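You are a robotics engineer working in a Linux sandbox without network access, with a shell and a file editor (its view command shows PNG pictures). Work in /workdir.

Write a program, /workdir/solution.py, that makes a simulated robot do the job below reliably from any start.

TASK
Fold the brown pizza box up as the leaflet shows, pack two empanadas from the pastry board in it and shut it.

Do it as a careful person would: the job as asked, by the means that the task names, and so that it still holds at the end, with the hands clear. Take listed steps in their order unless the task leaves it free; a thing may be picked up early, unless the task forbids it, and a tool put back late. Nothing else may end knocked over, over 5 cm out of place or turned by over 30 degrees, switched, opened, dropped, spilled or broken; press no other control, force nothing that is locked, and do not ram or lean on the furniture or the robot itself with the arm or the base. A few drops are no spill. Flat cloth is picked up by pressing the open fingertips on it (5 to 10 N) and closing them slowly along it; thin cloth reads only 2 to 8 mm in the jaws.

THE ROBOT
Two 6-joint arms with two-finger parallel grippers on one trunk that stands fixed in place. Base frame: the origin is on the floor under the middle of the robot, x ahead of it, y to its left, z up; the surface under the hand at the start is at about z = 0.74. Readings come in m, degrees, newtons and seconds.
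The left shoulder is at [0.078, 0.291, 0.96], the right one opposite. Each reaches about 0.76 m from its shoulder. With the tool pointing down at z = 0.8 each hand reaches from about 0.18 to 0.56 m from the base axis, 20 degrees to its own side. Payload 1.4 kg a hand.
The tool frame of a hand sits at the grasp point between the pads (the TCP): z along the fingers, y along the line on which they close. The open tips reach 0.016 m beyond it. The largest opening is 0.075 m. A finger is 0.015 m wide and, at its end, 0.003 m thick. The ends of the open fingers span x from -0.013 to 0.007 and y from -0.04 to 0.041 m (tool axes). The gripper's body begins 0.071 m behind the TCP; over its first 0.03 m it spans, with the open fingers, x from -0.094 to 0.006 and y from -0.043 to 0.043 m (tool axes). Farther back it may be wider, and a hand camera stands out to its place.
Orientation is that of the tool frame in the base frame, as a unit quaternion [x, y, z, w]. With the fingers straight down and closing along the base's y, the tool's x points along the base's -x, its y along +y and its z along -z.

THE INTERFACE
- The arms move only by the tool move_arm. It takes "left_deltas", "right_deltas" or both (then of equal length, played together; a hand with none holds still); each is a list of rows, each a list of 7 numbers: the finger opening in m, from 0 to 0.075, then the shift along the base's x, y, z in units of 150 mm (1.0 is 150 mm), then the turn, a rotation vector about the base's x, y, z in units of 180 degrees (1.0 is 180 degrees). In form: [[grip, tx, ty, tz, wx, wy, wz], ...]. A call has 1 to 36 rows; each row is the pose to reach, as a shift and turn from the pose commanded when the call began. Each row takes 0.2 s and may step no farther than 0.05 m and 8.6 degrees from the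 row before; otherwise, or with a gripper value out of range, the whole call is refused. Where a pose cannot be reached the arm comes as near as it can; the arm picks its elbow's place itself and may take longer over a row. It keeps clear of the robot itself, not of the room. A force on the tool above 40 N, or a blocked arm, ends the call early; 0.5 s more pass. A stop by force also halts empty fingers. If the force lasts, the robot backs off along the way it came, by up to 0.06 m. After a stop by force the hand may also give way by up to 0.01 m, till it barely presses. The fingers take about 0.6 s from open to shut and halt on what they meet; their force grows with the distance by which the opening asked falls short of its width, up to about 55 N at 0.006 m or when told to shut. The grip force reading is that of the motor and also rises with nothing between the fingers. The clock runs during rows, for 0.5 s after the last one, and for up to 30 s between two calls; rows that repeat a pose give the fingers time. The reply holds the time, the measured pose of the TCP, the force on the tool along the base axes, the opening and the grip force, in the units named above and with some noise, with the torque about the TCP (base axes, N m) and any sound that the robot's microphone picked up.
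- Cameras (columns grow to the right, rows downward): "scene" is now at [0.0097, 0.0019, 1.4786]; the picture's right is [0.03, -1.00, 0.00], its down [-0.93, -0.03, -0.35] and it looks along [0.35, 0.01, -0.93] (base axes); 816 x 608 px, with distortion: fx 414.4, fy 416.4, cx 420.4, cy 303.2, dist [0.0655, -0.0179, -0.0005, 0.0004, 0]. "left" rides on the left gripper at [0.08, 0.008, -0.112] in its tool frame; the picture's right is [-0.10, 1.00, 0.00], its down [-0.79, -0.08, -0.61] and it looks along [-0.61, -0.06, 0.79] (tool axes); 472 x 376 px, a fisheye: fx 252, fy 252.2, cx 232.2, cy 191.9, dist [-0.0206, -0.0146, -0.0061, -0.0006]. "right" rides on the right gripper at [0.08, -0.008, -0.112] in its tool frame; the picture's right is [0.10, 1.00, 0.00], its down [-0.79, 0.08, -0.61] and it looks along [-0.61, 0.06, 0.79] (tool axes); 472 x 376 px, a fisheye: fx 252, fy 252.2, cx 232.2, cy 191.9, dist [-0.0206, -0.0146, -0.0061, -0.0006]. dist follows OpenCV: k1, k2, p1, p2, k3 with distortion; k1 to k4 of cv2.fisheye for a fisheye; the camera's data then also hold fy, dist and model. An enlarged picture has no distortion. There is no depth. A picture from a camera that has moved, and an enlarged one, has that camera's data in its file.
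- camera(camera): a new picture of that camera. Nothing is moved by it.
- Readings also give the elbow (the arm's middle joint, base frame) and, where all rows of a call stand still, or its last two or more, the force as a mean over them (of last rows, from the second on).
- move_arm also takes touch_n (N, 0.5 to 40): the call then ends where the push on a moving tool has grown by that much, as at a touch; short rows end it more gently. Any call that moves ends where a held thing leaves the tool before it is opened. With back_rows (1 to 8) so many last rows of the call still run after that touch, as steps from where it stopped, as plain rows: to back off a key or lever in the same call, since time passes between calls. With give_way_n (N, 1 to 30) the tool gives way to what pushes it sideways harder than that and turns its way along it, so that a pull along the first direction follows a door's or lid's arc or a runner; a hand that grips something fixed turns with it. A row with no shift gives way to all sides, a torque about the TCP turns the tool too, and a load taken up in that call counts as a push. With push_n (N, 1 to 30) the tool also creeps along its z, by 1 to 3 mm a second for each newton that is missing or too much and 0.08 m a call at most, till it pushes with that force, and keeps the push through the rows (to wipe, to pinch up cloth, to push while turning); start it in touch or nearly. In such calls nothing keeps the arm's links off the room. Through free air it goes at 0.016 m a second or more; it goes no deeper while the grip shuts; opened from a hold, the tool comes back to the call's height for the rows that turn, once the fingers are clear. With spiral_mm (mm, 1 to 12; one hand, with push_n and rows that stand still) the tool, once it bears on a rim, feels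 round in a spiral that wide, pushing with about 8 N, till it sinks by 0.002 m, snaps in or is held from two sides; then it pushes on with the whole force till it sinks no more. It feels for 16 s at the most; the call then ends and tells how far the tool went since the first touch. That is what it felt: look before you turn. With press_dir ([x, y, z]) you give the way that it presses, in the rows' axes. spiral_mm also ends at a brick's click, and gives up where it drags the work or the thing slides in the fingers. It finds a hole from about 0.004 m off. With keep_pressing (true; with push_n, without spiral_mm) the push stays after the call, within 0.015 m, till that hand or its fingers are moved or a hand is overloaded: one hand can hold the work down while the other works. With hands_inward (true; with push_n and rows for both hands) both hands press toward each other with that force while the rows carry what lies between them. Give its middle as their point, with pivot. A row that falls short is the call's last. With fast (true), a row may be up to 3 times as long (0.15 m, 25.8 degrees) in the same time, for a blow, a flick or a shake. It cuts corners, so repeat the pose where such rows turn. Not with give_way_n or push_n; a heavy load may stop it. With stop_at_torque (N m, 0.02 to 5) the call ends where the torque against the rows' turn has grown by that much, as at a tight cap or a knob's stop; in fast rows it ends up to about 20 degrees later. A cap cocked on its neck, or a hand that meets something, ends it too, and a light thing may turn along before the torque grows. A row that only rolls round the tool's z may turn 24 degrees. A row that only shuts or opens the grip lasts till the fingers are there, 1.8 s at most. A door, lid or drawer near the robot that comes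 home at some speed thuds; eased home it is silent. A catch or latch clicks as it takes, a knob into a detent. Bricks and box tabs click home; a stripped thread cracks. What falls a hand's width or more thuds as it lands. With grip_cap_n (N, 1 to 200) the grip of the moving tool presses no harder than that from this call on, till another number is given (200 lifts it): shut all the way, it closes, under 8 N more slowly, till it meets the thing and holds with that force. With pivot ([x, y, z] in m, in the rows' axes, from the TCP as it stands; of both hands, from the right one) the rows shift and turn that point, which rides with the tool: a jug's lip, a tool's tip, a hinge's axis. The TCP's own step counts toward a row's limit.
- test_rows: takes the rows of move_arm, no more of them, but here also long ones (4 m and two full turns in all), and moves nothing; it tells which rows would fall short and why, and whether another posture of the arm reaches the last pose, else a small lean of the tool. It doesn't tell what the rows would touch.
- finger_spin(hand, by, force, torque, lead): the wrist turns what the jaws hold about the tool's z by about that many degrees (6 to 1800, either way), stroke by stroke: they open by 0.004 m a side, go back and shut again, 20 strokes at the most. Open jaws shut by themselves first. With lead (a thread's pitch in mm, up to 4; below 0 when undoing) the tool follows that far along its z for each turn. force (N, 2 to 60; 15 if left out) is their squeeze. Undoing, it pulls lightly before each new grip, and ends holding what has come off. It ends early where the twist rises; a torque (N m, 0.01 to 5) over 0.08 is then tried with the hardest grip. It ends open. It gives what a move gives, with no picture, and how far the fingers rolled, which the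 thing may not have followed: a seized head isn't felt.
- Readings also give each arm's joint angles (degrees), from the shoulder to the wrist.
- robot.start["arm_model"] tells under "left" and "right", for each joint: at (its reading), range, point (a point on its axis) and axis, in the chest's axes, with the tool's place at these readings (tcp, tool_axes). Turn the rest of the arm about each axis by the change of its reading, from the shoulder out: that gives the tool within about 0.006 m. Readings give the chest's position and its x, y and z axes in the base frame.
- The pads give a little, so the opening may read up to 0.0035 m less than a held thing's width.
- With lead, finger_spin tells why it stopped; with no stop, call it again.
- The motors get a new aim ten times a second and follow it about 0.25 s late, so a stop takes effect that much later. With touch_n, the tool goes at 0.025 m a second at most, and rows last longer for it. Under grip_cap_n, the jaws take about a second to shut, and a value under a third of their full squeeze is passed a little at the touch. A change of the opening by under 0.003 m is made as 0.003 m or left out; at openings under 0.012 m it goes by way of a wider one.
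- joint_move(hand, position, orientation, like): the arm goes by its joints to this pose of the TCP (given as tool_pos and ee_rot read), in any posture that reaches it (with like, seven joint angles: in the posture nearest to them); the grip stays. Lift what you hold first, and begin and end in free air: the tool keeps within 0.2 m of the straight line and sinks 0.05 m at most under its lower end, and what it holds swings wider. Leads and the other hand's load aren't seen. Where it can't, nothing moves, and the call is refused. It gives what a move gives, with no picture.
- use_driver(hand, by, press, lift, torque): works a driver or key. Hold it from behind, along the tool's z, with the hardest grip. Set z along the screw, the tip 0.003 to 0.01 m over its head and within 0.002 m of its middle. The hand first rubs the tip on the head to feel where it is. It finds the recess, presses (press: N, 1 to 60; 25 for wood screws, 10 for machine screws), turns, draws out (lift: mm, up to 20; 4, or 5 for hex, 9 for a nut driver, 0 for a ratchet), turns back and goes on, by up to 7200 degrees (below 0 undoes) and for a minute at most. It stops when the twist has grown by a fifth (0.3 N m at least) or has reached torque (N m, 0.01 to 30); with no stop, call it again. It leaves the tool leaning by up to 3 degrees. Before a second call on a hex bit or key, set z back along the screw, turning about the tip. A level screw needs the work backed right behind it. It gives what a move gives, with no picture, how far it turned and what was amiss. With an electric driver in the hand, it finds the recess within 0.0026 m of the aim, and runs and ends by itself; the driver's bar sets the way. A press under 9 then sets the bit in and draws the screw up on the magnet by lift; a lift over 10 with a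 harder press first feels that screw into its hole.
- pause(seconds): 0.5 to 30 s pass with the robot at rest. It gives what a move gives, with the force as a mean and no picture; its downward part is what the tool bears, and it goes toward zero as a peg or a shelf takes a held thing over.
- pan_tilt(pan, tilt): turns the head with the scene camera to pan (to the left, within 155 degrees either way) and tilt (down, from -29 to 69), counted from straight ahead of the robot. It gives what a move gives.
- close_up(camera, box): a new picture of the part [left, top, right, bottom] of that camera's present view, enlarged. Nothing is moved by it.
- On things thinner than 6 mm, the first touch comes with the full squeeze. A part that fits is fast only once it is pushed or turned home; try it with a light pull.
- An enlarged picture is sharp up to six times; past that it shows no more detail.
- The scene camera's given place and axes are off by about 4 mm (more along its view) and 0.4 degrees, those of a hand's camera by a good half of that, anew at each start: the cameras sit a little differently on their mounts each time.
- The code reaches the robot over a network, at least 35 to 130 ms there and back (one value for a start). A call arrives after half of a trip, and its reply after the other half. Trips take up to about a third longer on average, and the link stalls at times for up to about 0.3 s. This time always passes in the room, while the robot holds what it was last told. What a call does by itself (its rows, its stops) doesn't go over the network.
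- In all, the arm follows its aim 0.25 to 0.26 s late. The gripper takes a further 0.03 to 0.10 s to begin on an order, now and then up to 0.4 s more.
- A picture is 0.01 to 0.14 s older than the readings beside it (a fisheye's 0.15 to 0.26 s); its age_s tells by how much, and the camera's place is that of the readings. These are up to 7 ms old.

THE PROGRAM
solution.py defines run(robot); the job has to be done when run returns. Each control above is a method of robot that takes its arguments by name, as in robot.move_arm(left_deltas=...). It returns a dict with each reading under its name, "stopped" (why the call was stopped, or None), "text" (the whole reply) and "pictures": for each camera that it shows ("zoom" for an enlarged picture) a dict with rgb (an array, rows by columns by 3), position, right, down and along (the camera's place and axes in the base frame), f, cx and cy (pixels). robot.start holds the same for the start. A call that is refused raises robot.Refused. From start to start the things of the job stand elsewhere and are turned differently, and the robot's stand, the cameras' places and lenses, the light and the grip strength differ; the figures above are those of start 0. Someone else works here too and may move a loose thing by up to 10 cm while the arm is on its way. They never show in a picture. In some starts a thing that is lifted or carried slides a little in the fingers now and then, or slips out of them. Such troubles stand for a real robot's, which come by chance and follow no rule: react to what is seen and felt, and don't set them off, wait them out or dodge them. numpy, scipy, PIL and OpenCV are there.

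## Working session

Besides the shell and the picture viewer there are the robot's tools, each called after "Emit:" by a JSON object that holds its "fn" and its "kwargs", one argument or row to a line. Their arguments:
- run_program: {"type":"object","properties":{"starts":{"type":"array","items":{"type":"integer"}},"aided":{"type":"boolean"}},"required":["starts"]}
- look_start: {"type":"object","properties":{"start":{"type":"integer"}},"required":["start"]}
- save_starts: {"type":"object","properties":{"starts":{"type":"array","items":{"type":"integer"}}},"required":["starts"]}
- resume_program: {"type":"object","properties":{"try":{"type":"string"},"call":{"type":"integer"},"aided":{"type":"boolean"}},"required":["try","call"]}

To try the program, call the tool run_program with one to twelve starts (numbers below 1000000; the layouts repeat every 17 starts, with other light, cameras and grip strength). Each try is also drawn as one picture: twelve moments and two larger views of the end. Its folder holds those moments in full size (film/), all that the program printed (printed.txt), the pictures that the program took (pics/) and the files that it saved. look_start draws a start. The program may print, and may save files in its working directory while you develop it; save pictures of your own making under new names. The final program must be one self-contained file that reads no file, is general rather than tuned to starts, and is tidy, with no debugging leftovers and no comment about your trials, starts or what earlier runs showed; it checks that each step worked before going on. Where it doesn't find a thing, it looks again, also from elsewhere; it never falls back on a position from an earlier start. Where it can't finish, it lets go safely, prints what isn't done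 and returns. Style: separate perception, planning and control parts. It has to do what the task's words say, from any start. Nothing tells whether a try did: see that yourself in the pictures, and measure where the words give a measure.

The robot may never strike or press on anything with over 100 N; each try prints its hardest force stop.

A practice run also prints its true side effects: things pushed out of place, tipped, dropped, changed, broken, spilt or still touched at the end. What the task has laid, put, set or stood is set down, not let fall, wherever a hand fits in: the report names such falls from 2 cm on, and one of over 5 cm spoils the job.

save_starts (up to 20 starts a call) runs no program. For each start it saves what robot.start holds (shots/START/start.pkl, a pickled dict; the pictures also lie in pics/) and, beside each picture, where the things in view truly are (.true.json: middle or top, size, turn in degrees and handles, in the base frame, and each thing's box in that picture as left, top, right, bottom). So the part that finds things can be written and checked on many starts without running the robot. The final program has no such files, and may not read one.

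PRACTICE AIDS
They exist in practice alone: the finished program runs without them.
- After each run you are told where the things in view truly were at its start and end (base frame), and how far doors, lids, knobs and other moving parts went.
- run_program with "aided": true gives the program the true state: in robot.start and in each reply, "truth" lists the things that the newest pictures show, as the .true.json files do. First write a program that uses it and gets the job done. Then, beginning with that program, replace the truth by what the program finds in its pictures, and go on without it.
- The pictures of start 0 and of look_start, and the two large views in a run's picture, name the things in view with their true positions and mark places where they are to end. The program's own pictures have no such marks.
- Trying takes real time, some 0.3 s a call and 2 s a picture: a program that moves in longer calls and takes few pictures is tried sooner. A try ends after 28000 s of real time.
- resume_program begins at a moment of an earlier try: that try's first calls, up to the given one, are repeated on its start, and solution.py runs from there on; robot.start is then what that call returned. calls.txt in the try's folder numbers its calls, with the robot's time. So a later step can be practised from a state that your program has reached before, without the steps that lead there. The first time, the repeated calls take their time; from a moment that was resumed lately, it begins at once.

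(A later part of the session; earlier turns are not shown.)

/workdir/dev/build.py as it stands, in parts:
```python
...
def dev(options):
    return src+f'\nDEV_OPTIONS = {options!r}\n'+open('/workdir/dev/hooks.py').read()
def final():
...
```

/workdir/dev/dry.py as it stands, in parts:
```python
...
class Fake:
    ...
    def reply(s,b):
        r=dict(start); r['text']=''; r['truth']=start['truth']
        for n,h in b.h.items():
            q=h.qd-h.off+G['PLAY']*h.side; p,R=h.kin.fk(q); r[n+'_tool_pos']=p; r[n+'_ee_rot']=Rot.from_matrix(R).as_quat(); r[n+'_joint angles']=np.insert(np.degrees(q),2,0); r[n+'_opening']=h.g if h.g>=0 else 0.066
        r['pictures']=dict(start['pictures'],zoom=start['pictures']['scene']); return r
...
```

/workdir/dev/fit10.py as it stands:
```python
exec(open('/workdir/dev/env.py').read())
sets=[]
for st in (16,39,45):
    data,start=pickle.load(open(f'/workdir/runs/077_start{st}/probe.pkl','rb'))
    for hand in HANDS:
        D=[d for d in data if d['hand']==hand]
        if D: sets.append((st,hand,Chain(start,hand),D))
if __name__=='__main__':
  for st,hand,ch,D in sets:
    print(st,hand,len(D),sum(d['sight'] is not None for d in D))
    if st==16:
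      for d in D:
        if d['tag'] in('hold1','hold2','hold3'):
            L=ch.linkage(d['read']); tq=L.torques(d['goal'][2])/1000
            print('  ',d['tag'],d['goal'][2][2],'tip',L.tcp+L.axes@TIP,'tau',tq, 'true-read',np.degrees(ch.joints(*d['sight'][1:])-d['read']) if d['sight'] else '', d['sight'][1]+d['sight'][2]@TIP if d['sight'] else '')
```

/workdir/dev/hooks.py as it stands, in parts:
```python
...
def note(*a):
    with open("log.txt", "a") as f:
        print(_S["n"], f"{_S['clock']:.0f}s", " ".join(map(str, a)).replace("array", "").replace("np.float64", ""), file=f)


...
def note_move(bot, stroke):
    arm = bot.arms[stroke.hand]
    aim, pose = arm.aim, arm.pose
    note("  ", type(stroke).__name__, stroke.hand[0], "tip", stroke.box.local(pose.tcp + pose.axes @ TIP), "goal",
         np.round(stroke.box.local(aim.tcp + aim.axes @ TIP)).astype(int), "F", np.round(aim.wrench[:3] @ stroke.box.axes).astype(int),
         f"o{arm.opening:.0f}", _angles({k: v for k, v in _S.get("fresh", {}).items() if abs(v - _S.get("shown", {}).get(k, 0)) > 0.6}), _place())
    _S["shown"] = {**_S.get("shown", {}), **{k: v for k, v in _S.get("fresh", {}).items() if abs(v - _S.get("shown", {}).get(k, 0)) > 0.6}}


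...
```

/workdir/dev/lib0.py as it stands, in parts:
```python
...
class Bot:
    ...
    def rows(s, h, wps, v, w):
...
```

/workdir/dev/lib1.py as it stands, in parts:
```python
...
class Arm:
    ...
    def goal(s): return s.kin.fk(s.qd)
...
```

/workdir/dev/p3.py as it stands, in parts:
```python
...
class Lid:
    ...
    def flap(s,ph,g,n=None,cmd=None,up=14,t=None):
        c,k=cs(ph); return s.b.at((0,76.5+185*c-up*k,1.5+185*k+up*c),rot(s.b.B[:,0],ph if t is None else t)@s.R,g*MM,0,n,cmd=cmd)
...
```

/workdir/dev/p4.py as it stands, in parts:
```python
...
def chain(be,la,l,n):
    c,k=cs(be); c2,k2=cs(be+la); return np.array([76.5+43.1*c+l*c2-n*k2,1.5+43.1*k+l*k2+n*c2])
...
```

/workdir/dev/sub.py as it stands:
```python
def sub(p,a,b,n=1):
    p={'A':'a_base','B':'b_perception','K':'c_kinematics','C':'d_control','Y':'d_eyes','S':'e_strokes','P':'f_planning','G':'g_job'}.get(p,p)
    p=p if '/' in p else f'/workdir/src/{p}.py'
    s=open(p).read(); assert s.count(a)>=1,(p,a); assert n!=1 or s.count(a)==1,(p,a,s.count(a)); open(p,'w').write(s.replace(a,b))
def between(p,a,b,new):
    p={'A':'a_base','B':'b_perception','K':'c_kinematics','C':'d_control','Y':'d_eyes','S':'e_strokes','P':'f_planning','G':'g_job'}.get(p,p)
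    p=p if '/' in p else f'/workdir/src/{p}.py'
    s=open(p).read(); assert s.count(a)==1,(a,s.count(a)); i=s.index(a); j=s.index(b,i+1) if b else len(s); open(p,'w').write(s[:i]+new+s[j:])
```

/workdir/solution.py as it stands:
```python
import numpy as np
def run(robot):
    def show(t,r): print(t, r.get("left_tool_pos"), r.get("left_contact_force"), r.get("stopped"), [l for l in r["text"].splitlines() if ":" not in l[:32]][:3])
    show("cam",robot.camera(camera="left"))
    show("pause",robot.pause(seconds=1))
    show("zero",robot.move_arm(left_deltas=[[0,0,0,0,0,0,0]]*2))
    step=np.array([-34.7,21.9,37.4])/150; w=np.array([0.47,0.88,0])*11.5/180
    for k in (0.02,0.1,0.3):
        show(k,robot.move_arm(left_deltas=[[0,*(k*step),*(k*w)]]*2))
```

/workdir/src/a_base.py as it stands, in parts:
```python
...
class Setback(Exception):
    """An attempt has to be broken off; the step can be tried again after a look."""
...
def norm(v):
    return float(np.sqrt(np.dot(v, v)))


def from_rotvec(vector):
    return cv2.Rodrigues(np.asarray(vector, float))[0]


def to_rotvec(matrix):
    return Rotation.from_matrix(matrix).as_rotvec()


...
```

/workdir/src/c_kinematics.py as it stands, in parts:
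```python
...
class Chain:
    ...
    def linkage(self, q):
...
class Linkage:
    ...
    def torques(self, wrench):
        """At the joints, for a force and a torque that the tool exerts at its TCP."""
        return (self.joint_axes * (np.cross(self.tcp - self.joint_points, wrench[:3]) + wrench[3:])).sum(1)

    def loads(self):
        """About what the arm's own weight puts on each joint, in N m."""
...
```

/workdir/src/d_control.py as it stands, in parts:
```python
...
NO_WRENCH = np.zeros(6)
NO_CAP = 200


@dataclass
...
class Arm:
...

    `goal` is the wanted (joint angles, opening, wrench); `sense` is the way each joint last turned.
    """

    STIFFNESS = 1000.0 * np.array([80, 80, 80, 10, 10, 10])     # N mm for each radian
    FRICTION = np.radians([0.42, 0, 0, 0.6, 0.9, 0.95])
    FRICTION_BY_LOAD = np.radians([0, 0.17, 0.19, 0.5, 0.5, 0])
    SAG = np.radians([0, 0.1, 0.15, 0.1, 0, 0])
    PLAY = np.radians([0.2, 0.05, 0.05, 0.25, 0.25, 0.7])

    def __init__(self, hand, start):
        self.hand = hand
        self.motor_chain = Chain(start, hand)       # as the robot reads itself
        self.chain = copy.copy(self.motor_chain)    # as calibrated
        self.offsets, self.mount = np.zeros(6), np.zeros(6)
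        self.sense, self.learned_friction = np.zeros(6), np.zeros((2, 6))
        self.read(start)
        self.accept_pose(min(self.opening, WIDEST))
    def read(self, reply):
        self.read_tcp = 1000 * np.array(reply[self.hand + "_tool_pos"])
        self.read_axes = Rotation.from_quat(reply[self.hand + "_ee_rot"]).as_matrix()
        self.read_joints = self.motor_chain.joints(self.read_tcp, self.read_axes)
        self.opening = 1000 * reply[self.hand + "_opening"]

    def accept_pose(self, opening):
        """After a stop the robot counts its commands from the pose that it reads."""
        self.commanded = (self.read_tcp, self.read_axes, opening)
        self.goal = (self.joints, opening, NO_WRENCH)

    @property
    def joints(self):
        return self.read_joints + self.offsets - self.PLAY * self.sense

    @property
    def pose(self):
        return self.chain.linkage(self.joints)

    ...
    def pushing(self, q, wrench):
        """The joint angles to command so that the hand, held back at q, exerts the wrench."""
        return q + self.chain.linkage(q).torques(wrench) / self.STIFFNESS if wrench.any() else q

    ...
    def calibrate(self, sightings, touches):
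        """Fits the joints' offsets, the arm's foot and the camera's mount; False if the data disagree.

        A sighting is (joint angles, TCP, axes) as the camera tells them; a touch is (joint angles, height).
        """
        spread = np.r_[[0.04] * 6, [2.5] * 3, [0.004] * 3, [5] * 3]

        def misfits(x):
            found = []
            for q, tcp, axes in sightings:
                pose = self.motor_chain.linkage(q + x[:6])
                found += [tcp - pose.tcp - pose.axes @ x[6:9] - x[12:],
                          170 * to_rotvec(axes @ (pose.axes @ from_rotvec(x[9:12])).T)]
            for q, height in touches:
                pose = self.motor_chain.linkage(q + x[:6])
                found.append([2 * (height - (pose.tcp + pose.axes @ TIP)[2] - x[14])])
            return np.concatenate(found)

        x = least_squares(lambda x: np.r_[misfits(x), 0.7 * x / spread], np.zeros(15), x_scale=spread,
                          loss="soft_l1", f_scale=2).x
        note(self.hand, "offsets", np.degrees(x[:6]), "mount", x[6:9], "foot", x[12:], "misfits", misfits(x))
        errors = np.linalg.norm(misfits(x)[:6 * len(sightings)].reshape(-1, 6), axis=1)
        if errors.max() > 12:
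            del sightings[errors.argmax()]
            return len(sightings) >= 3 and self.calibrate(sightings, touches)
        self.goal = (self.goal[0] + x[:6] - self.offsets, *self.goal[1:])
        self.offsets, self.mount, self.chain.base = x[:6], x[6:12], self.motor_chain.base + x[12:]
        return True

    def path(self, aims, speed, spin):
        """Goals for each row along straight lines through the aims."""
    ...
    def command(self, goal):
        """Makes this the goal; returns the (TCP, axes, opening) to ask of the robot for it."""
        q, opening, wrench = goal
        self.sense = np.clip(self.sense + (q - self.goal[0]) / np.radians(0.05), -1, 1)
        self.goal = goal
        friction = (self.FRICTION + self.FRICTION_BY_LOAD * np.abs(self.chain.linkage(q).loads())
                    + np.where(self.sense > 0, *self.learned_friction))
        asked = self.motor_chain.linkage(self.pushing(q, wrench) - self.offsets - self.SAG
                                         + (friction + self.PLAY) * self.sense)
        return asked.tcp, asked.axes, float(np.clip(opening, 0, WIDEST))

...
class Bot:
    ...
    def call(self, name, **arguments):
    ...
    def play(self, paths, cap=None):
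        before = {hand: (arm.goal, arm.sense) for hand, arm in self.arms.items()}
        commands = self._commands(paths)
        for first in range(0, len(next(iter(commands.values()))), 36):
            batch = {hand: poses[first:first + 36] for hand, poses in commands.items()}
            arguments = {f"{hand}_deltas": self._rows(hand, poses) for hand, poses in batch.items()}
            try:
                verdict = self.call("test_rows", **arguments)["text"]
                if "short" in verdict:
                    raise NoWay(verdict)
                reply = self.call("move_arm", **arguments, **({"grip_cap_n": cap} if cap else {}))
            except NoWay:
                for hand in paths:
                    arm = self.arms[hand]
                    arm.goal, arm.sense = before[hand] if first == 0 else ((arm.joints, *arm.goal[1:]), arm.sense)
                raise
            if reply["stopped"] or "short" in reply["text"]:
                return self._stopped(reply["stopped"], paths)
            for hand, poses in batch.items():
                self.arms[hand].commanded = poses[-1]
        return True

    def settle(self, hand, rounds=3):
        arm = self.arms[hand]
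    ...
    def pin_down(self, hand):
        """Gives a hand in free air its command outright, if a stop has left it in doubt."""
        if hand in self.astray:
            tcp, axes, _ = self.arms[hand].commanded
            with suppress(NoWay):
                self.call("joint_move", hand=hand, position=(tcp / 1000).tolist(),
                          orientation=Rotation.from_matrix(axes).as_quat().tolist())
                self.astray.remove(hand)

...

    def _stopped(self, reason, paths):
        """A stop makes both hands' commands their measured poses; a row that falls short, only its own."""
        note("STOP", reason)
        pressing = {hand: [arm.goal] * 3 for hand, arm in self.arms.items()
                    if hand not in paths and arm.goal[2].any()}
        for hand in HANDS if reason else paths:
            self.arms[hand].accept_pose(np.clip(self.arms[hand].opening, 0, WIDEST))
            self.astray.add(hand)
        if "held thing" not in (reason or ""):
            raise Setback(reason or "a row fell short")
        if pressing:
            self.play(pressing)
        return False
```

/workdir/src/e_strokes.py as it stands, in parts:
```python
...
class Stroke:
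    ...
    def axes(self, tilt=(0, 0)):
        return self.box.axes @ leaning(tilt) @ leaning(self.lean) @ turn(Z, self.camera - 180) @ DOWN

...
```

```bash
cd /workdir; cat > dev/fit13.py <<'EOF'
__name__='x'
exec(open('/workdir/dev/fit10.py').read())
np.set_printoptions(precision=1)
S=[]
for st,hand,ch,D in sets:
    F=[d for d in D if d['sight']]
    if st==45: F=F[:-1]
    for d in F:
        L=ch.linkage(d['read']); d['g']=L.loads(); d['e']=-L.torques(d['goal'][2])/1000
    S.append((st,hand,ch,F))
FL=np.radians([.055,.055,.055,.13,.13,.13]); PL=np.radians([.2,.22,.17,.2,.2,.5]); W=np.array([.5,.7,.7,.2,.2,.1])
def give(d,mode):
    if mode==0: return -Arm.PLAY*d['sense']
    t=d['g']*1.05+d['e']; return FL*t+PL*np.tanh(t/W-1.5*d['sense'])
def mis(ch,F,x,mode):
    out=[]
    for d in F:
        l=ch.linkage(d['read']+x[:6]+give(d,mode))
        out+=[d['sight'][1]-l.tcp-l.axes@x[6:9]-x[12:15],170*to_rotvec(d['sight'][2]@(l.axes@from_rotvec(x[9:12])).T)]
    return np.concatenate(out)
for mode,foot,n in ((0,5,4),(1,5,4),(1,1.5,4),(1,5,7),(1,1.5,7),(1,3,16)):
    sp=np.r_[[.04]*6,[2.5]*3,[.004]*3,[foot]*3]; rows=[]; rng=np.random.default_rng(0)
    for st,hand,ch,F in S:
        free=[d for d in F if d['tag']=='free']; held=[d for d in F if d['tag']!='free']; E=[];H=[];M=[]
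        for k in range(4):
            idx=rng.permutation(len(free)); tr=[free[i] for i in idx[:n]]; te=[free[i] for i in idx[n:]]
            x=least_squares(lambda x:np.r_[mis(ch,tr,x,mode),.7*x/sp],np.zeros(15),x_scale=sp,loss='soft_l1',f_scale=2,max_nfev=20).x
            E.append(mis(ch,te,x,mode).reshape(-1,6)); M.append(x[6:9])
            if held: H.append(mis(ch,held,x,mode).reshape(-1,6))
        rows.append(np.r_[np.percentile(abs(np.vstack(E)),80,axis=0),np.percentile(abs(np.vstack(H)),80,axis=0)[:3],np.std(M,0),np.mean(M,0)])
    print(mode,foot,n,np.median(rows,0)[:12])
print(np.array(rows))
EOF
time python3 dev/fit13.py
```

```text
0 5 4 [2.7 2.6 2.5 1.6 1.9 2.3 8.1 4.  6.3 1.2 1.3 1.8]
1 5 4 [2.3 2.3 2.3 1.6 1.7 1.3 4.2 4.  3.2 1.2 1.1 1.5]
1 1.5 4 [2.3 4.3 2.5 1.8 1.7 1.3 4.6 3.9 3.5 1.5 1.1 1.6]
1 5 7 [1.9 1.8 1.9 1.9 1.3 1.2 3.1 3.5 2.5 0.6 0.5 1.4]
1 1.5 7 [2.  2.  1.8 1.9 1.2 1.2 2.5 3.8 2.7 0.8 0.4 1. ]
1 3 16 [1.4 1.8 1.8 1.7 1.2 1.3 3.  4.3 2.7 0.3 0.2 0.4]
[[ 4.6  2.5  1.3  1.7  1.2  2.3  4.7  1.5  1.   0.5  0.2  1.3  2.9  1.2 -5.1]
 [ 0.8  1.2  1.7  1.2  1.2  1.5  4.5  6.5  4.7  0.1  0.2  0.1  3.5  2.4 -3.3]
 [ 2.1  1.3  1.8  2.4  1.7  1.   3.   4.3  2.7  0.1  0.4  0.1 -0.6  1.3 -6.7]
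 [ 1.3  1.8  3.   1.7  0.8  1.   1.3  4.5  3.6  0.3  0.2  0.4  0.8  1.7 -0.9]
 [ 1.4  1.8  1.8  2.   1.5  1.3  1.9  3.8  1.5  0.3  0.2  0.7  0.2  2.6 -3.3]]
real	0m16.547s
user	0m16.605s
sys	0m0.084s
```

```bash
cd /workdir; python3 dev/lg.py 076_start44 88 135 | cut -c1-150; cat > dev/fl.py <<'EOF'
import sys,re,glob
# one line for each FirstLift attempt
for f in sorted(glob.glob(f'/workdir/runs/{sys.argv[1]}/log.txt')):
    out=[];cur=None
    for l in open(f):
        l=re.sub(r' +',' ',l.rstrip())
        if ' STEP ' in l: what=l.split('STEP ')[1].split(' box')[0].replace('the ','').replace("lid's ",'').split(' ',1)[1][:9]
        if ' strokes ' in l:
            cur=None; m=re.search(r'FirstLift\((\w)\w+, (\d+), \[(.*?)\]',l)
            if m: cur=[l.split()[0],what,m[1]+m[2],str([round(float(x)) for x in m[3].split()])]; out.append(cur); k=0
        elif cur and ' FirstLift ' in l:
            k+=1
            if k in (3,4): cur.append(re.search(r' (o\d+.*?) ?(\||$)',l)[1])
        elif cur and 'GLANCE' in l and k>3: cur.append('-> '+' '.join(re.findall(r'\w+:-?\d+/[-?\d]+',l)[:1]))
    print(f.split('/')[3]); [print('  ',*c) for c in out]
EOF
python3 dev/fl.py '076*'
```

```text
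== 076_start44
88 STEP lift the inner wall's edge off the table box [325.8 155.5 4.7] TRUE |325,155,4
88 strokes (FirstLift(left, 180, [-0 0]),)
91 GLANCE LEFT [324.8 151.8 4.7] IW:4/-0 err[-0.2 -3.2 0.7]
93 FirstLift l [-1.5 -139 7.2] > [0 -138 8] F [0 0 0] o75 |325,155,4
101 FirstLift l [-1.6 -138.5 -1.5] > [0 -138 1] F [0 0 -29] o74 |325,155,4
103 FirstLift l [0 -134.4 0.1] > [0 -135 2] F [0 0 -29] o64 WT=1 |326,154,4
105 FirstLift l [-1.2 -124.4 7.3] > [0 -130 16] F [0 0 -29] o35 |326,160,5
107 FirstLift l [2.9 -141.3 80.1] > [0 -140 75] F [0 0 0] o75 |326,160,5
108 GLANCE LEFT [327 157.5 4.5] IW:3/-0 err[1 -2.5 -0.5]
108 STEP lift the inner wall's edge off the table box [327 157.5 4.5] TRUE WT=1 |326,160,5
108 strokes (FirstLift(left, 180, [-0 0]),)
111 GLANCE LEFT [324.5 156.5 5.3] IW:3/-0 err[-1.5 -3.5 0.3]
113 FirstLift l [-2.1 -135.2 7.9] > [0 -138 8] F [0 0 0] o75 |326,160,5
119 FirstLift l [-0.8 -138.7 -1.8] > [0 -138 1] F [0 0 -29] o74 |326,160,5
121 FirstLift l [0.6 -137 0.4] > [0 -135 2] F [0 0 -29] o61 |326,158,5
123 FirstLift l [-1.1 -124 6.6] > [0 -133 16] F [0 0 -29] o34 |326,160,5
125 FirstLift l [0.4 -143.8 76.1] > [0 -144 75] F [0 0 0] o75 |326,160,5
126 GLANCE LEFT [327.2 160.5 4.3] IW:8/-0! err[1.2 0.5 -0.7]
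126 STEP lift the inner wall's edge off the table box [327.2 160.5 4.3] TRUE WT=0 |326,160,5
126 strokes (FirstLift(left, 180, [-0 0]),)
129 GLANCE LEFT [326 156.5 5.5] IW:5/-0! err[0 -3.5 0.5]
131 FirstLift l [0.2 -136.7 8] > [0 -138 8] F [0 0 0] o75 |326,160,5
076_start35
   90 inner wal l180 [0, 0] o64 IW=1 WT=1 o49 WT=3 -> IW:7/1
   108 inner wal l180 [0, 0] o63 WT=4 o47 IW=18 WT=20 -> IW:14/4
   122 inner wal l180 [0, 0] o55 IW=5 WT=6 o39 IW=25 WT=15 -> IW:13/8
   142 far side l90 [0, 0] o65 FS=3 W=0 o48 FS=6 -> FS:5/6
   209 near side l90 [0, 0] o65 NS=2 o52 NS=15 -> NS:19/15
076_start39
   92 inner wal r180 [-20, 0] o64 o43 IW=23 WT=10 -> IW:4/6
   112 inner wal r180 [-20, 0] o62 IW=7 o45 IW=26 WT=13 -> IW:5/7
   130 far side l270 [0, 0]
   139 far side l270 [0, 8] o60 FS=2 o30 FS=4 -> FS:13/4
   155 far side l270 [0, 8] o60 FS=5 o27 FS=4 -> FS:8/4
   171 far side l270 [0, 8] o60 FS=6 o33 -> FS:12/6
076_start41
   92 inner wal l180 [-10, 0] o64 IW=1 WT=1 o54 IW=23 WT=15 -> IW:8/5
   112 inner wal l180 [-10, 0] o66 IW=7 WT=2 o52 IW=32 WT=13 -> IW:14/10
   132 far side l90 [0, 0] o64 FS=2 o54 FS=38 -> FS:13/14
   203 near side l90 [0, 0] o66 NS=2 o55 NS=41 -> NS:16/16
   562 far wing  l90 [0, 0] o62 FW=2 o51 FW=48 -> FW:16/20
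   618 near wing l90 [0, 0] o62 NW=4 o53 NW=46 -> NW:16/18
   693 flap up l180 [0, 0] o63 FL=1 o55 FL=47 -> FL:22/19
076_start44
   88 inner wal l180 [0, 0] o64 WT=1 o35 -> IW:3/-0
   108 inner wal l180 [0, 0] o61 o34 -> IW:8/-0
   126 inner wal l180 [0, 0] o62 o38 -> IW:5/-0
   146 inner wal l180 [0, 0] o62 o24 -> IW:2/-0
   166 inner wal l180 [0, 0] o62 IW=1 o33 -> IW:8/-0
076_start45
   84 inner wal r180 [-10, 0] o64 o0 IW=4 -> IW:2/4
   98 inner wal r180 [-10, 0] o60 o38 IW=34 WT=1 -> IW:10/12
   118 far side l90 [0, 0] o70 FS=2 o45 -> FS:0/2
   140 far side l90 [0, 0] o67 FS=4 o38 FS=7 -> FS:10/7
   209 near side l90 [0, 0] o66 NS=1
   234 near side l90 [0, -8] o63 o42 NS=45 -> NS:14/19
076_start50
   84 inner wal l180 [0, 0] o65 WT=1 o51 IW=4 -> IW:8/4
   102 inner wal l180 [0, 0] o66 o55 IW=28 WT=16 -> IW:14/8
   118 far side l90 [0, 0] o64 FS=3 o56 FS=40 -> FS:12/15
   206 near side l90 [0, 0] o64 NS=2 o56 NS=42 -> NS:17/16
```

```bash
cd /workdir; grep -n "def \|^class " dev/p2.py | head -30; python3 dev/lg.py 076_start41 468 562 | grep FrontWall | cut -c1-120 | sed 's/FrontWall r //'
```

```text
1:def ear_path(b,su,sv,key,angles,r=45,z=11,scoop=14):
8:def ear(b,su,sv,start=-20,last=168):
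18:def side(b,sg,res,peak=152):
28:def repush(b,su,w,v=-35):
32:def front(b):
485 strokes (FrontWall(right, 180, [-12 0]), Hold(left, 135, [15 25]))
495 [-1 -182.1 8.5] > [0 -182 9] F [0 0 0] o0 |385,131,-3
497 [-2.2 -164.4 -0.3] > [0 -171 0] F [0 5 0] o0 |385,131,-3
499 [-2.2 -152.1 33.3] > [0 -158 35] F [0 4 -1] o0 W=12 IW=23 WT=10 |385,131,-3
501 [-1.7 -133.6 57.9] > [0 -135 61] F [0 3 -1] o0 W=32 IW=24 WT=11 |385,131,-3
503 [-0 -80.3 78.6] > [0 -83 79] F [0 2 -1] o0 W=73 IW=22 WT=10 |385,131,-3
505 [-0.1 -58.4 78] > [0 -68 81] F [0 3 -1] o0 FFE=91 W=91 IW=20 WT=8 |385,131,-3
507 [-1.6 -60.4 73.9] > [0 -67 74] F [0 3 -3] o25 FFE=94 IW=31 NFE=96 WT=17 |385,131,-3
509 [0.1 -49 60.5] > [0 -56 63] F [0 2 -4] o22 IW=33 WT=39 |385,131,-3
511 [-1 -47.8 49.1] > [0 -52 53] F [0 0 -4] o22 FFE=97 WT=55 |385,131,-3
513 [-1 -47.8 48.4] > [0 -54 46] F [0 0 -8] o22 FFE=95 W=89 IW=31 NFE=94 WT=59 |385,131,-3
515 [-1.5 -50.4 46.6] > [0 -54 46] F [0 0 -14] o22 FFE=93 W=86 IW=28 NFE=93 WT=67 |385,131,-3
517 [-1.5 -53.8 44.5] > [0 -54 46] F [0 0 -20] o22 FFE=89 FS=86 W=83 NFE=89 NS=86 WT=75 |385,131,-3
519 [-2.2 -54.8 43.4] > [0 -54 46] F [0 0 -26] o22 IW=28 NS=86 WT=77 |385,131,-3
521 [0.1 -55.3 53.6] > [0 -54 50] F [0 0 -3] o22 FFE=88 FS=84 W=77 IW=24 NFE=88 NS=85 WT=69 |385,131,-3
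523 [-0.9 -64.8 49.5] > [0 -69 50] F [0 0 -3] o50 W=81 IW=26 NFE=90 WT=70 |385,131,-3
525 [-1.3 -65.6 34.2] > [0 -66 43] F [0 -1 -5] o50 FFE=89 FS=88 W=84 IW=32 NS=89 WT=83 |385,131,-3
527 [-0.1 -68.3 27.6] > [0 -66 33] F [0 -3 -4] o47 FS=90 W=85 IW=39 NFE=89 NS=90 WT=86 |385,131,-3
529 [-0 -70.4 17.4] > [0 -65 23] F [0 -4 -3] o37 W=88 IW=50 WT=94 |385,131,-3
531 [-0.8 -68.8 11.1] > [0 -68 14] F [0 -4 -1] o26 IW=60 WT=97 |385,131,-3
533 [-0.4 -65.3 11.3] > [0 -73 14] F [0 0 1] o20 IW=73 WT=89 |385,131,-3
535 [-0.6 -70 11.9] > [0 -73 14] F [0 0 1] o9 FS=88 W=90 IW=108 NS=88 WT=72 |385,131,-3
537 [-0.2 -69.5 13.9] > [0 -73 14] F [0 0 0] o34 IW=104 WT=75 |385,130,-3
539 [0.2 -69.3 29.5] > [0 -73 27] F [0 0 0] o24 |385,130,-3
541 [-0.2 -69.3 31.9] > [0 -73 27] F [0 0 0] o9 |385,130,-3
543 [-2.3 -72.1 30] > [0 -73 14] F [0 0 -12] o9 |385,130,-3
545 [-4.5 -75.6 24.1] > [0 -73 14] F [0 0 -20] o9 IW=100 WT=80 |385,130,-3
547 [-7.3 -76.9 1.8] > [0 -73 14] F [0 0 0] o30 IW=99 WT=80 |385,130,-3
549 [-0.2 -67 58.7] > [0 -72 60] F [0 0 0] o0 |385,130,-3
553 [-3.2 -77.2 43.3] > [0 -72 47] F [0 0 -15] o0 |385,130,-3
555 [0.3 -72.3 85] > [0 -72 85] F [0 0 0] o0 |385,130,-3
```

```bash
cd /workdir; ls runs/042* runs/045* | head -30; tail -32 runs/042*/log.txt | cut -c1-170; tail -12 runs/045*/log.txt | cut -c1-170
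```

```text
runs/042_start16:
calls.txt
ck_204.pkl
ck_205.pkl
ck_206.pkl
ck_207.pkl
ck_208.pkl
ck_209.pkl
ck_210.pkl
ck_212.pkl
ck_pinched.pkl
film.png
k.txt
log.txt
printed.txt
solution.py

runs/045_start16:
calls.txt
ck_204.pkl
ck_205.pkl
ck_206.pkl
ck_207.pkl
ck_208.pkl
ck_209.pkl
ck_210.pkl
ck_211.pkl
ck_213.pkl
ck_214.pkl
ck_open.pkl
204 down -66,19 F0.4,-2.5 o16/2 =89 67 100 88 88 90 -1
205 shut -71,19 F0.3,-0.5 o9/10 =90 69 111 88 88 90 -1
CHECKPOINT pinched call 205
206 press10 -72,14 F0.3,-9.8 o9/11 =90 69 111 88 88 90 -1
207 press18 -72,-1 F-0.8,-12.8 o9/11 =90 71 109 88 88 90 -1
208 press24 -74,-3 F-0.9,-18.1 o9/10 =90 71 109 88 88 90 -1
209 press29 -74,-5 F-1.1,-22.4 o9/10 =90 71 109 88 88 90 -1
210 cap25 -74,-6 F-1.2,-22.3 o9/35 =90 70 110 88 88 90 -1
212 open -70,3 F0.4,1.3 o24/0 =90 70 110 88 88 90 -1
   lean 0.7 =69.4 |[1 2 2]-7,1
208 roll5 -71,9 F-0.8,-21.4 o10/23 =91 72 108 88 88 90 -1
   lean 4.8 =71.7 |[1 2 1]-7,0
209 roll10 -70,9 F-0.4,-21.8 o12/23 =91 73 107 88 88 90 -1
   lean 9.3 =73.2 |[1 2 1]-7,0
210 roll14 -69,9 F-0.5,-21.7 o14/24 =91 74 106 88 88 90 -1
   lean 12.2 =74.2 |[1 2 1]-7,0
211 roll18 -70,8 F-0.7,-21.2 o16/23 =91 75 106 88 88 90 -1
   lean 15.5 =74.8 |[1 2 1]-7,0
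213 back -71,14 F-0.3,-6.8 o9/17 =90 74 107 88 88 90 -1
214 open -33,5 F0.0,2.0 o70/0 =52 43 64 88 85 85 -1
CHECKPOINT open call 215
```

```bash
cd /workdir; cat runs/080_start45/printed.txt | cut -c1-160 | head -14
cat > /tmp/e1.py <<'EOF'
import sys; sys.path.insert(0,'/workdir/dev')
from sub import *
sub('C','''    PLAY = np.radians([0.2, 0.05, 0.05, 0.25, 0.25, 0.7])
''','''    FLEX = np.radians([0.055, 0.055, 0.055, 0.13, 0.13, 0.13])  # for each N m
    PLAY = np.radians([0.2, 0.22, 0.17, 0.2, 0.2, 0.5])
    PLAY_TORQUE = np.array([0.5, 0.7, 0.7, 0.2, 0.2, 0.1])
''')
sub('C','''        self.opening = 1000 * reply[self.hand + "_opening"]
''','''        self.opening = 1000 * reply[self.hand + "_opening"]
        self.force = norm(reply[self.hand + "_contact_force"])
''')
sub('C','''        self.goal = (self.joints, opening, NO_WRENCH)

    @property
    def joints(self):
        return self.read_joints + self.offsets - self.PLAY * self.sense
''','''        q = self.read_joints + self.offsets
        self.goal = (q + self.give(q, NO_WRENCH), opening, NO_WRENCH)

    def give(self, q, wrench):
        """How far flex and the gears' play take the joints beyond what their motors read."""
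        linkage = self.chain.linkage(q)
        torques = 1.05 * linkage.loads() - linkage.torques(wrench) / 1000
        return self.FLEX * torques + self.PLAY * np.tanh(torques / self.PLAY_TORQUE - 1.5 * self.sense)

    @property
    def joints(self):
        q = self.read_joints + self.offsets
        return q + self.give(q, self.goal[2])
''')
sub('C','''        asked = self.motor_chain.linkage(self.pushing(q, wrench) - self.offsets - self.SAG
                                         + (friction + self.PLAY) * self.sense)
''','''        asked = self.motor_chain.linkage(self.pushing(q, wrench) - self.offsets - self.give(q, wrench) - self.SAG
                                         + friction * self.sense)
''')
sub('C','[0.004] * 3, [5] * 3]','[0.004] * 3, [3] * 3]')
sub('C','''        if errors.max() > 12:
            del sightings[errors.argmax()]
            return len(sightings) >= 3 and''','''        if errors.max() > 9:
            del sightings[errors.argmax()]
            return len(sightings) >= 4 and''')
sub('C','''note(self.hand, "offsets", np.degrees(x[:6]), "mount", x[6:9], "foot", x[12:], "misfits", misfits(x))
        errors = np.linalg.norm(misfits(x)[:6 * len(sightings)].reshape(-1, 6), axis=1)
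''','''errors = np.linalg.norm(misfits(x)[:6 * len(sightings)].reshape(-1, 6), axis=1)
        note(self.hand, "offsets", np.degrees(x[:6]), "mount", x[6:9], "foot", x[12:], "misfits", errors, misfits(x)[6 * len(sightings):] / 2)
''')
sub('C','''NO_CAP = 200
''','''NO_CAP = 200
LASTING_FORCE = 30      # if it reads more for a while, the robot may ease off by itself
''')
sub('C','''                self.arms[hand].commanded = poses[-1]
        return True
''','''                self.arms[hand].commanded = poses[-1]
        self._check_presses(paths)
        return True
''')
sub('C','''        """Gives a hand in free air its command outright, if a stop has left it in doubt."""
        if hand in self.astray:
            tcp, axes, _ = self.arms[hand].commanded
''','''        """Gives a hand in free air its command outright, if that is in doubt."""
        arm = self.arms[hand]
        tcp, axes, _ = arm.commanded
        if hand in self.astray or norm(arm.pose.tcp - arm.aim.tcp) > 18:
            note("PIN", hand, arm.pose.tcp - arm.aim.tcp)
''')
sub('C','self.astray.remove(hand)','self.astray.discard(hand)')
sub('C','''    def _stopped(self, reason, paths):''','''    def _check_presses(self, hands):
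        hard = [hand for hand in hands if self.arms[hand].force > LASTING_FORCE + 1]
        if hard:
            note("hard", [self.arms[hand].force for hand in hard])
            self.call("pause", seconds=0.5)
            eased = [hand for hand in hard if self.arms[hand].force < LASTING_FORCE / 2]
            if eased:
                self._stopped(None, eased)

    def _stopped(self, reason, paths):''')
sub('C','''raise Setback(reason or "a row fell short")''','''raise Setback(reason or "an arm did not follow")''')
sub('/workdir/dev/hooks.py','''f"o{arm.opening:.0f}", _angles''','''f"R{arm.force:.0f} o{arm.opening:.0f}", _angles''')
EOF
python3 /tmp/e1.py; cat dev/dry2.py
```

```text
cam None None None ['taken']
pause [0.3192, 0.19, 0.7589] [0.7, -0.1, 3.3] None []
zero [0.3192, 0.19, 0.7589] [0.7, 0.0, 2.8] None ["left joints allow a turn about the tool's z of: [100.0, -140.0]"]
0.02 [0.3193, 0.1901, 0.7589] [2.7, -1.1, 2.1] None ["left joints allow a turn about the tool's z of: [100.0, -140.0]"]
0.1 [0.3192, 0.1903, 0.7591] [2.5, -1.6, 1.6] None ["left joints allow a turn about the tool's z of: [100.0, -140.0]"]
0.3 [0.3129, 0.1936, 0.7654] [2.2, -1.3, -1.0] None ["left joints allow a turn about the tool's z of: [100.0, -140.0]"]
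"""dry run: python3 dev/dry2.py START... ; perfect arms, predicted box"""
import re,sys,os,pickle,json,time,numpy as np
sys.path.insert(0,'/workdir/dev'); import build
def one(st):
    os.makedirs(f'/tmp/dry/{st}',exist_ok=True); os.chdir(f'/tmp/dry/{st}'); open('log.txt','w')
    G={'__name__':'__main__'}; exec(compile(build.dev(dict(views=False)),'solution.py','exec'),G); g=type('g',(),G)
    start=pickle.load(open(f'/workdir/shots/{st}/start.pkl','rb')); T=json.load(open(f'/workdir/shots/{st}/pics/000_scene.true.json'))['things']
    tb=[t for t in T if t['name']=='brown pizza box'][0]
    W=dict(box=g.Box((1000*tb['centre'][0],1000*tb['centre'][1],740),tb['yaw']),stroke=None,t=0,pics=0,gap=(99,0))
    W['emp']=[g.Empanada(1000*np.array(t['centre'][:2]),t['yaw']%180,754) for t in T if t['name']=='empanada']
    class Refused(Exception): pass
    class Fake:
        def __init__(s): s.start=start; s.Refused=Refused
        def __getattr__(s,name):
            def f(**k):
                bot=sys._getframe(1).f_locals['self']; r=dict(text='',stopped=None)
                if name=='move_arm': W['t']+=0.6+0.2*len(k.get('left_deltas') or k['right_deltas'])
                r['clock']=W['t']
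                for n,a in bot.arms.items():
                    l=a.motor_chain.linkage(a.goal[0]-a.offsets+a.PLAY*a.sense); r[n+'_tool_pos']=l.tcp/1000; r[n+'_ee_rot']=g.Rotation.from_matrix(l.axes).as_quat()
                    kind=type(W['stroke']).__name__
                    r[n+'_opening']=(a.goal[1] if a.goal[1]>=0 else {'FirstLift':66,'Fetch':44,'Place':44}.get(kind,9))/1000
                    if kind=='Curl' and a.goal[1]==50: r[n+'_opening']=(W['stroke'].inset+W['stroke'].underside(0,W['stroke'].angle+6,W['stroke'].length)[0])/1000
                if type(W['stroke']).__name__=='FrontWall' and bot.arms['right'].goal[1]<0 and bot.arms['right'].goal[2][2]<-15: r['text']='heard: click, click'
                return r
            return f
    play=g.Bot.play
    def play2(self,paths,cap=None):
        N=max(map(len,paths.values()))
        for i in range(0,N,2):
            sh=[a.shapes(*x)[1] for n,a in self.arms.items() for x in [paths[n][min(i,len(paths[n])-1)] if n in paths else a.goal]]
            gap=sh[0].gap(sh[1]); sg=min(s.shelf_gap for s in sh)
            if gap<8 or sg<-5: G['note']('CLOSE',round(gap),round(min(sg,99)),W['stroke']); break
        return play(self,paths,cap)
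    g.Bot.play=play2
    E=g.Eyes
    import glob,cv2
    whole=None
    for p in sorted(glob.glob('/workdir/runs/07[1-9]*/views/00*.pkl')):
        if int(p.split('/')[3].split('start')[1])%17==st:
            d=G['_load'](p)
            if d['tag']=='whole':
                whole=d['view']; whole.rgb=cv2.imdecode(whole.rgb,1); bits,shape=whole.hidden; whole.hidden=np.unpackbits(bits)[:shape[0]*shape[1]].reshape(shape); W['box']=d['box']; break
    def scene(self,*a):
        if whole: return whole
        v=g.View(start['pictures']['scene']); arms=[g.Arm(h,start) for h in g.HANDS]
        v.hide([E.SHELF]+[s for a in arms for s in a.shape.solids()],3); return v
    def cp(b): return g.Box(b.origin,b.yaw,b.angles)
    def pic(x): W['pics']+=1; return x
    def fb(self,table): self.table_edges=g.find_table_edges(scene(self),W['box']); return pic(cp(W['box']))
    E.find_blank=fb
    E.box_from_above=lambda self,*a,**k: pic(cp(W['box']))
    E.box_from_hand=lambda self,*a,**k: pic(cp(W['box']))
    E.sight_hand=lambda self,h,box: pic([(self.bot.arms[h].joints-self.bot.arms[h].offsets,self.bot.arms[h].pose.tcp+0.01,self.bot.arms[h].pose.axes)])
    box0=W['box']; emp0=list(W['emp'])
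    def table(self,box,*a):
        if 'sur' not in W: W['sur']=g.Surroundings(scene(self),box0,emp0,*self.table_edges)
        return pic((list(W['emp']),W['sur']))
    E.table=table; E.empanada_under=lambda self,h,e,*a: pic(e)
    def after(cls,fn):
        run=cls.run
        def r(self,bot,*a): W['stroke']=self; out=run(self,bot,*a); fn(self); return out
        cls.run=r
    def fold(d): W['box']=W['box'].folded(d)
    after(g.FirstLift,lambda s: fold({s.panel:18 if 'wall' not in s.panel and 'side' not in s.panel else 10}))
    after(g.Curl,lambda s: fold({s.panel:90 if s.panel=='flap' and s.angle>22 else s.angle*1.3+5}))
    after(g.Sweep,lambda s: fold({s.panel:86,**{e:-20 for e in s.touches[1:]}}))
    after(g.EarFold,lambda s: fold({s.ear:87,s.side:76}))
    after(g.Straighten,lambda s: fold({s.panel:86}))
    after(g.FrontWall,lambda s: fold(g.CloseFront.result))
    after(g.RaiseLid,lambda s: fold({'back wall':31}))
    def moved(s): W['box']=W['box'].placed(*s.way[-1].place)
    after(g.Drag,moved); after(g.Tow,moved)
    after(g.Fetch,lambda s: W.update(emp=[e for e in W['emp'] if e is not s.empanada]))
    after(g.Place,lambda s: W['emp'].append(g.Empanada(s.box.point((*s.spot,0))[:2],s.box.yaw+90,743)))
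    tw,ph=g.ShutLid.tuck_wings,g.ShutLid.press_home
    g.ShutLid.tuck_wings=lambda self,*a:(W.update(stroke=a[1]),tw(self,*a),fold(self.stages[1]))
    g.ShutLid.press_home=lambda self,*a:(W.update(stroke=a[1]),ph(*a),fold(self.result))
    t0=time.time(); G['run'](Fake()); log=open('log.txt').read().split('\n')
    print('start',st,'whole' if whole else 'startpic',f"calls {G['_S']['n']} pics {W['pics']} robot {W['t']:.0f}s cpu {time.time()-t0:.0f}s")
    for l in log:
        if any(k in l for k in ('SETBACK','relocation','CLOSE','cpu','route','Error','GAVE')): print('   ',re.sub(r'\((Drag|Tow).*\) \[',r'\1 [',l)[:130])
for st in sys.argv[1:]: one(int(st))
```

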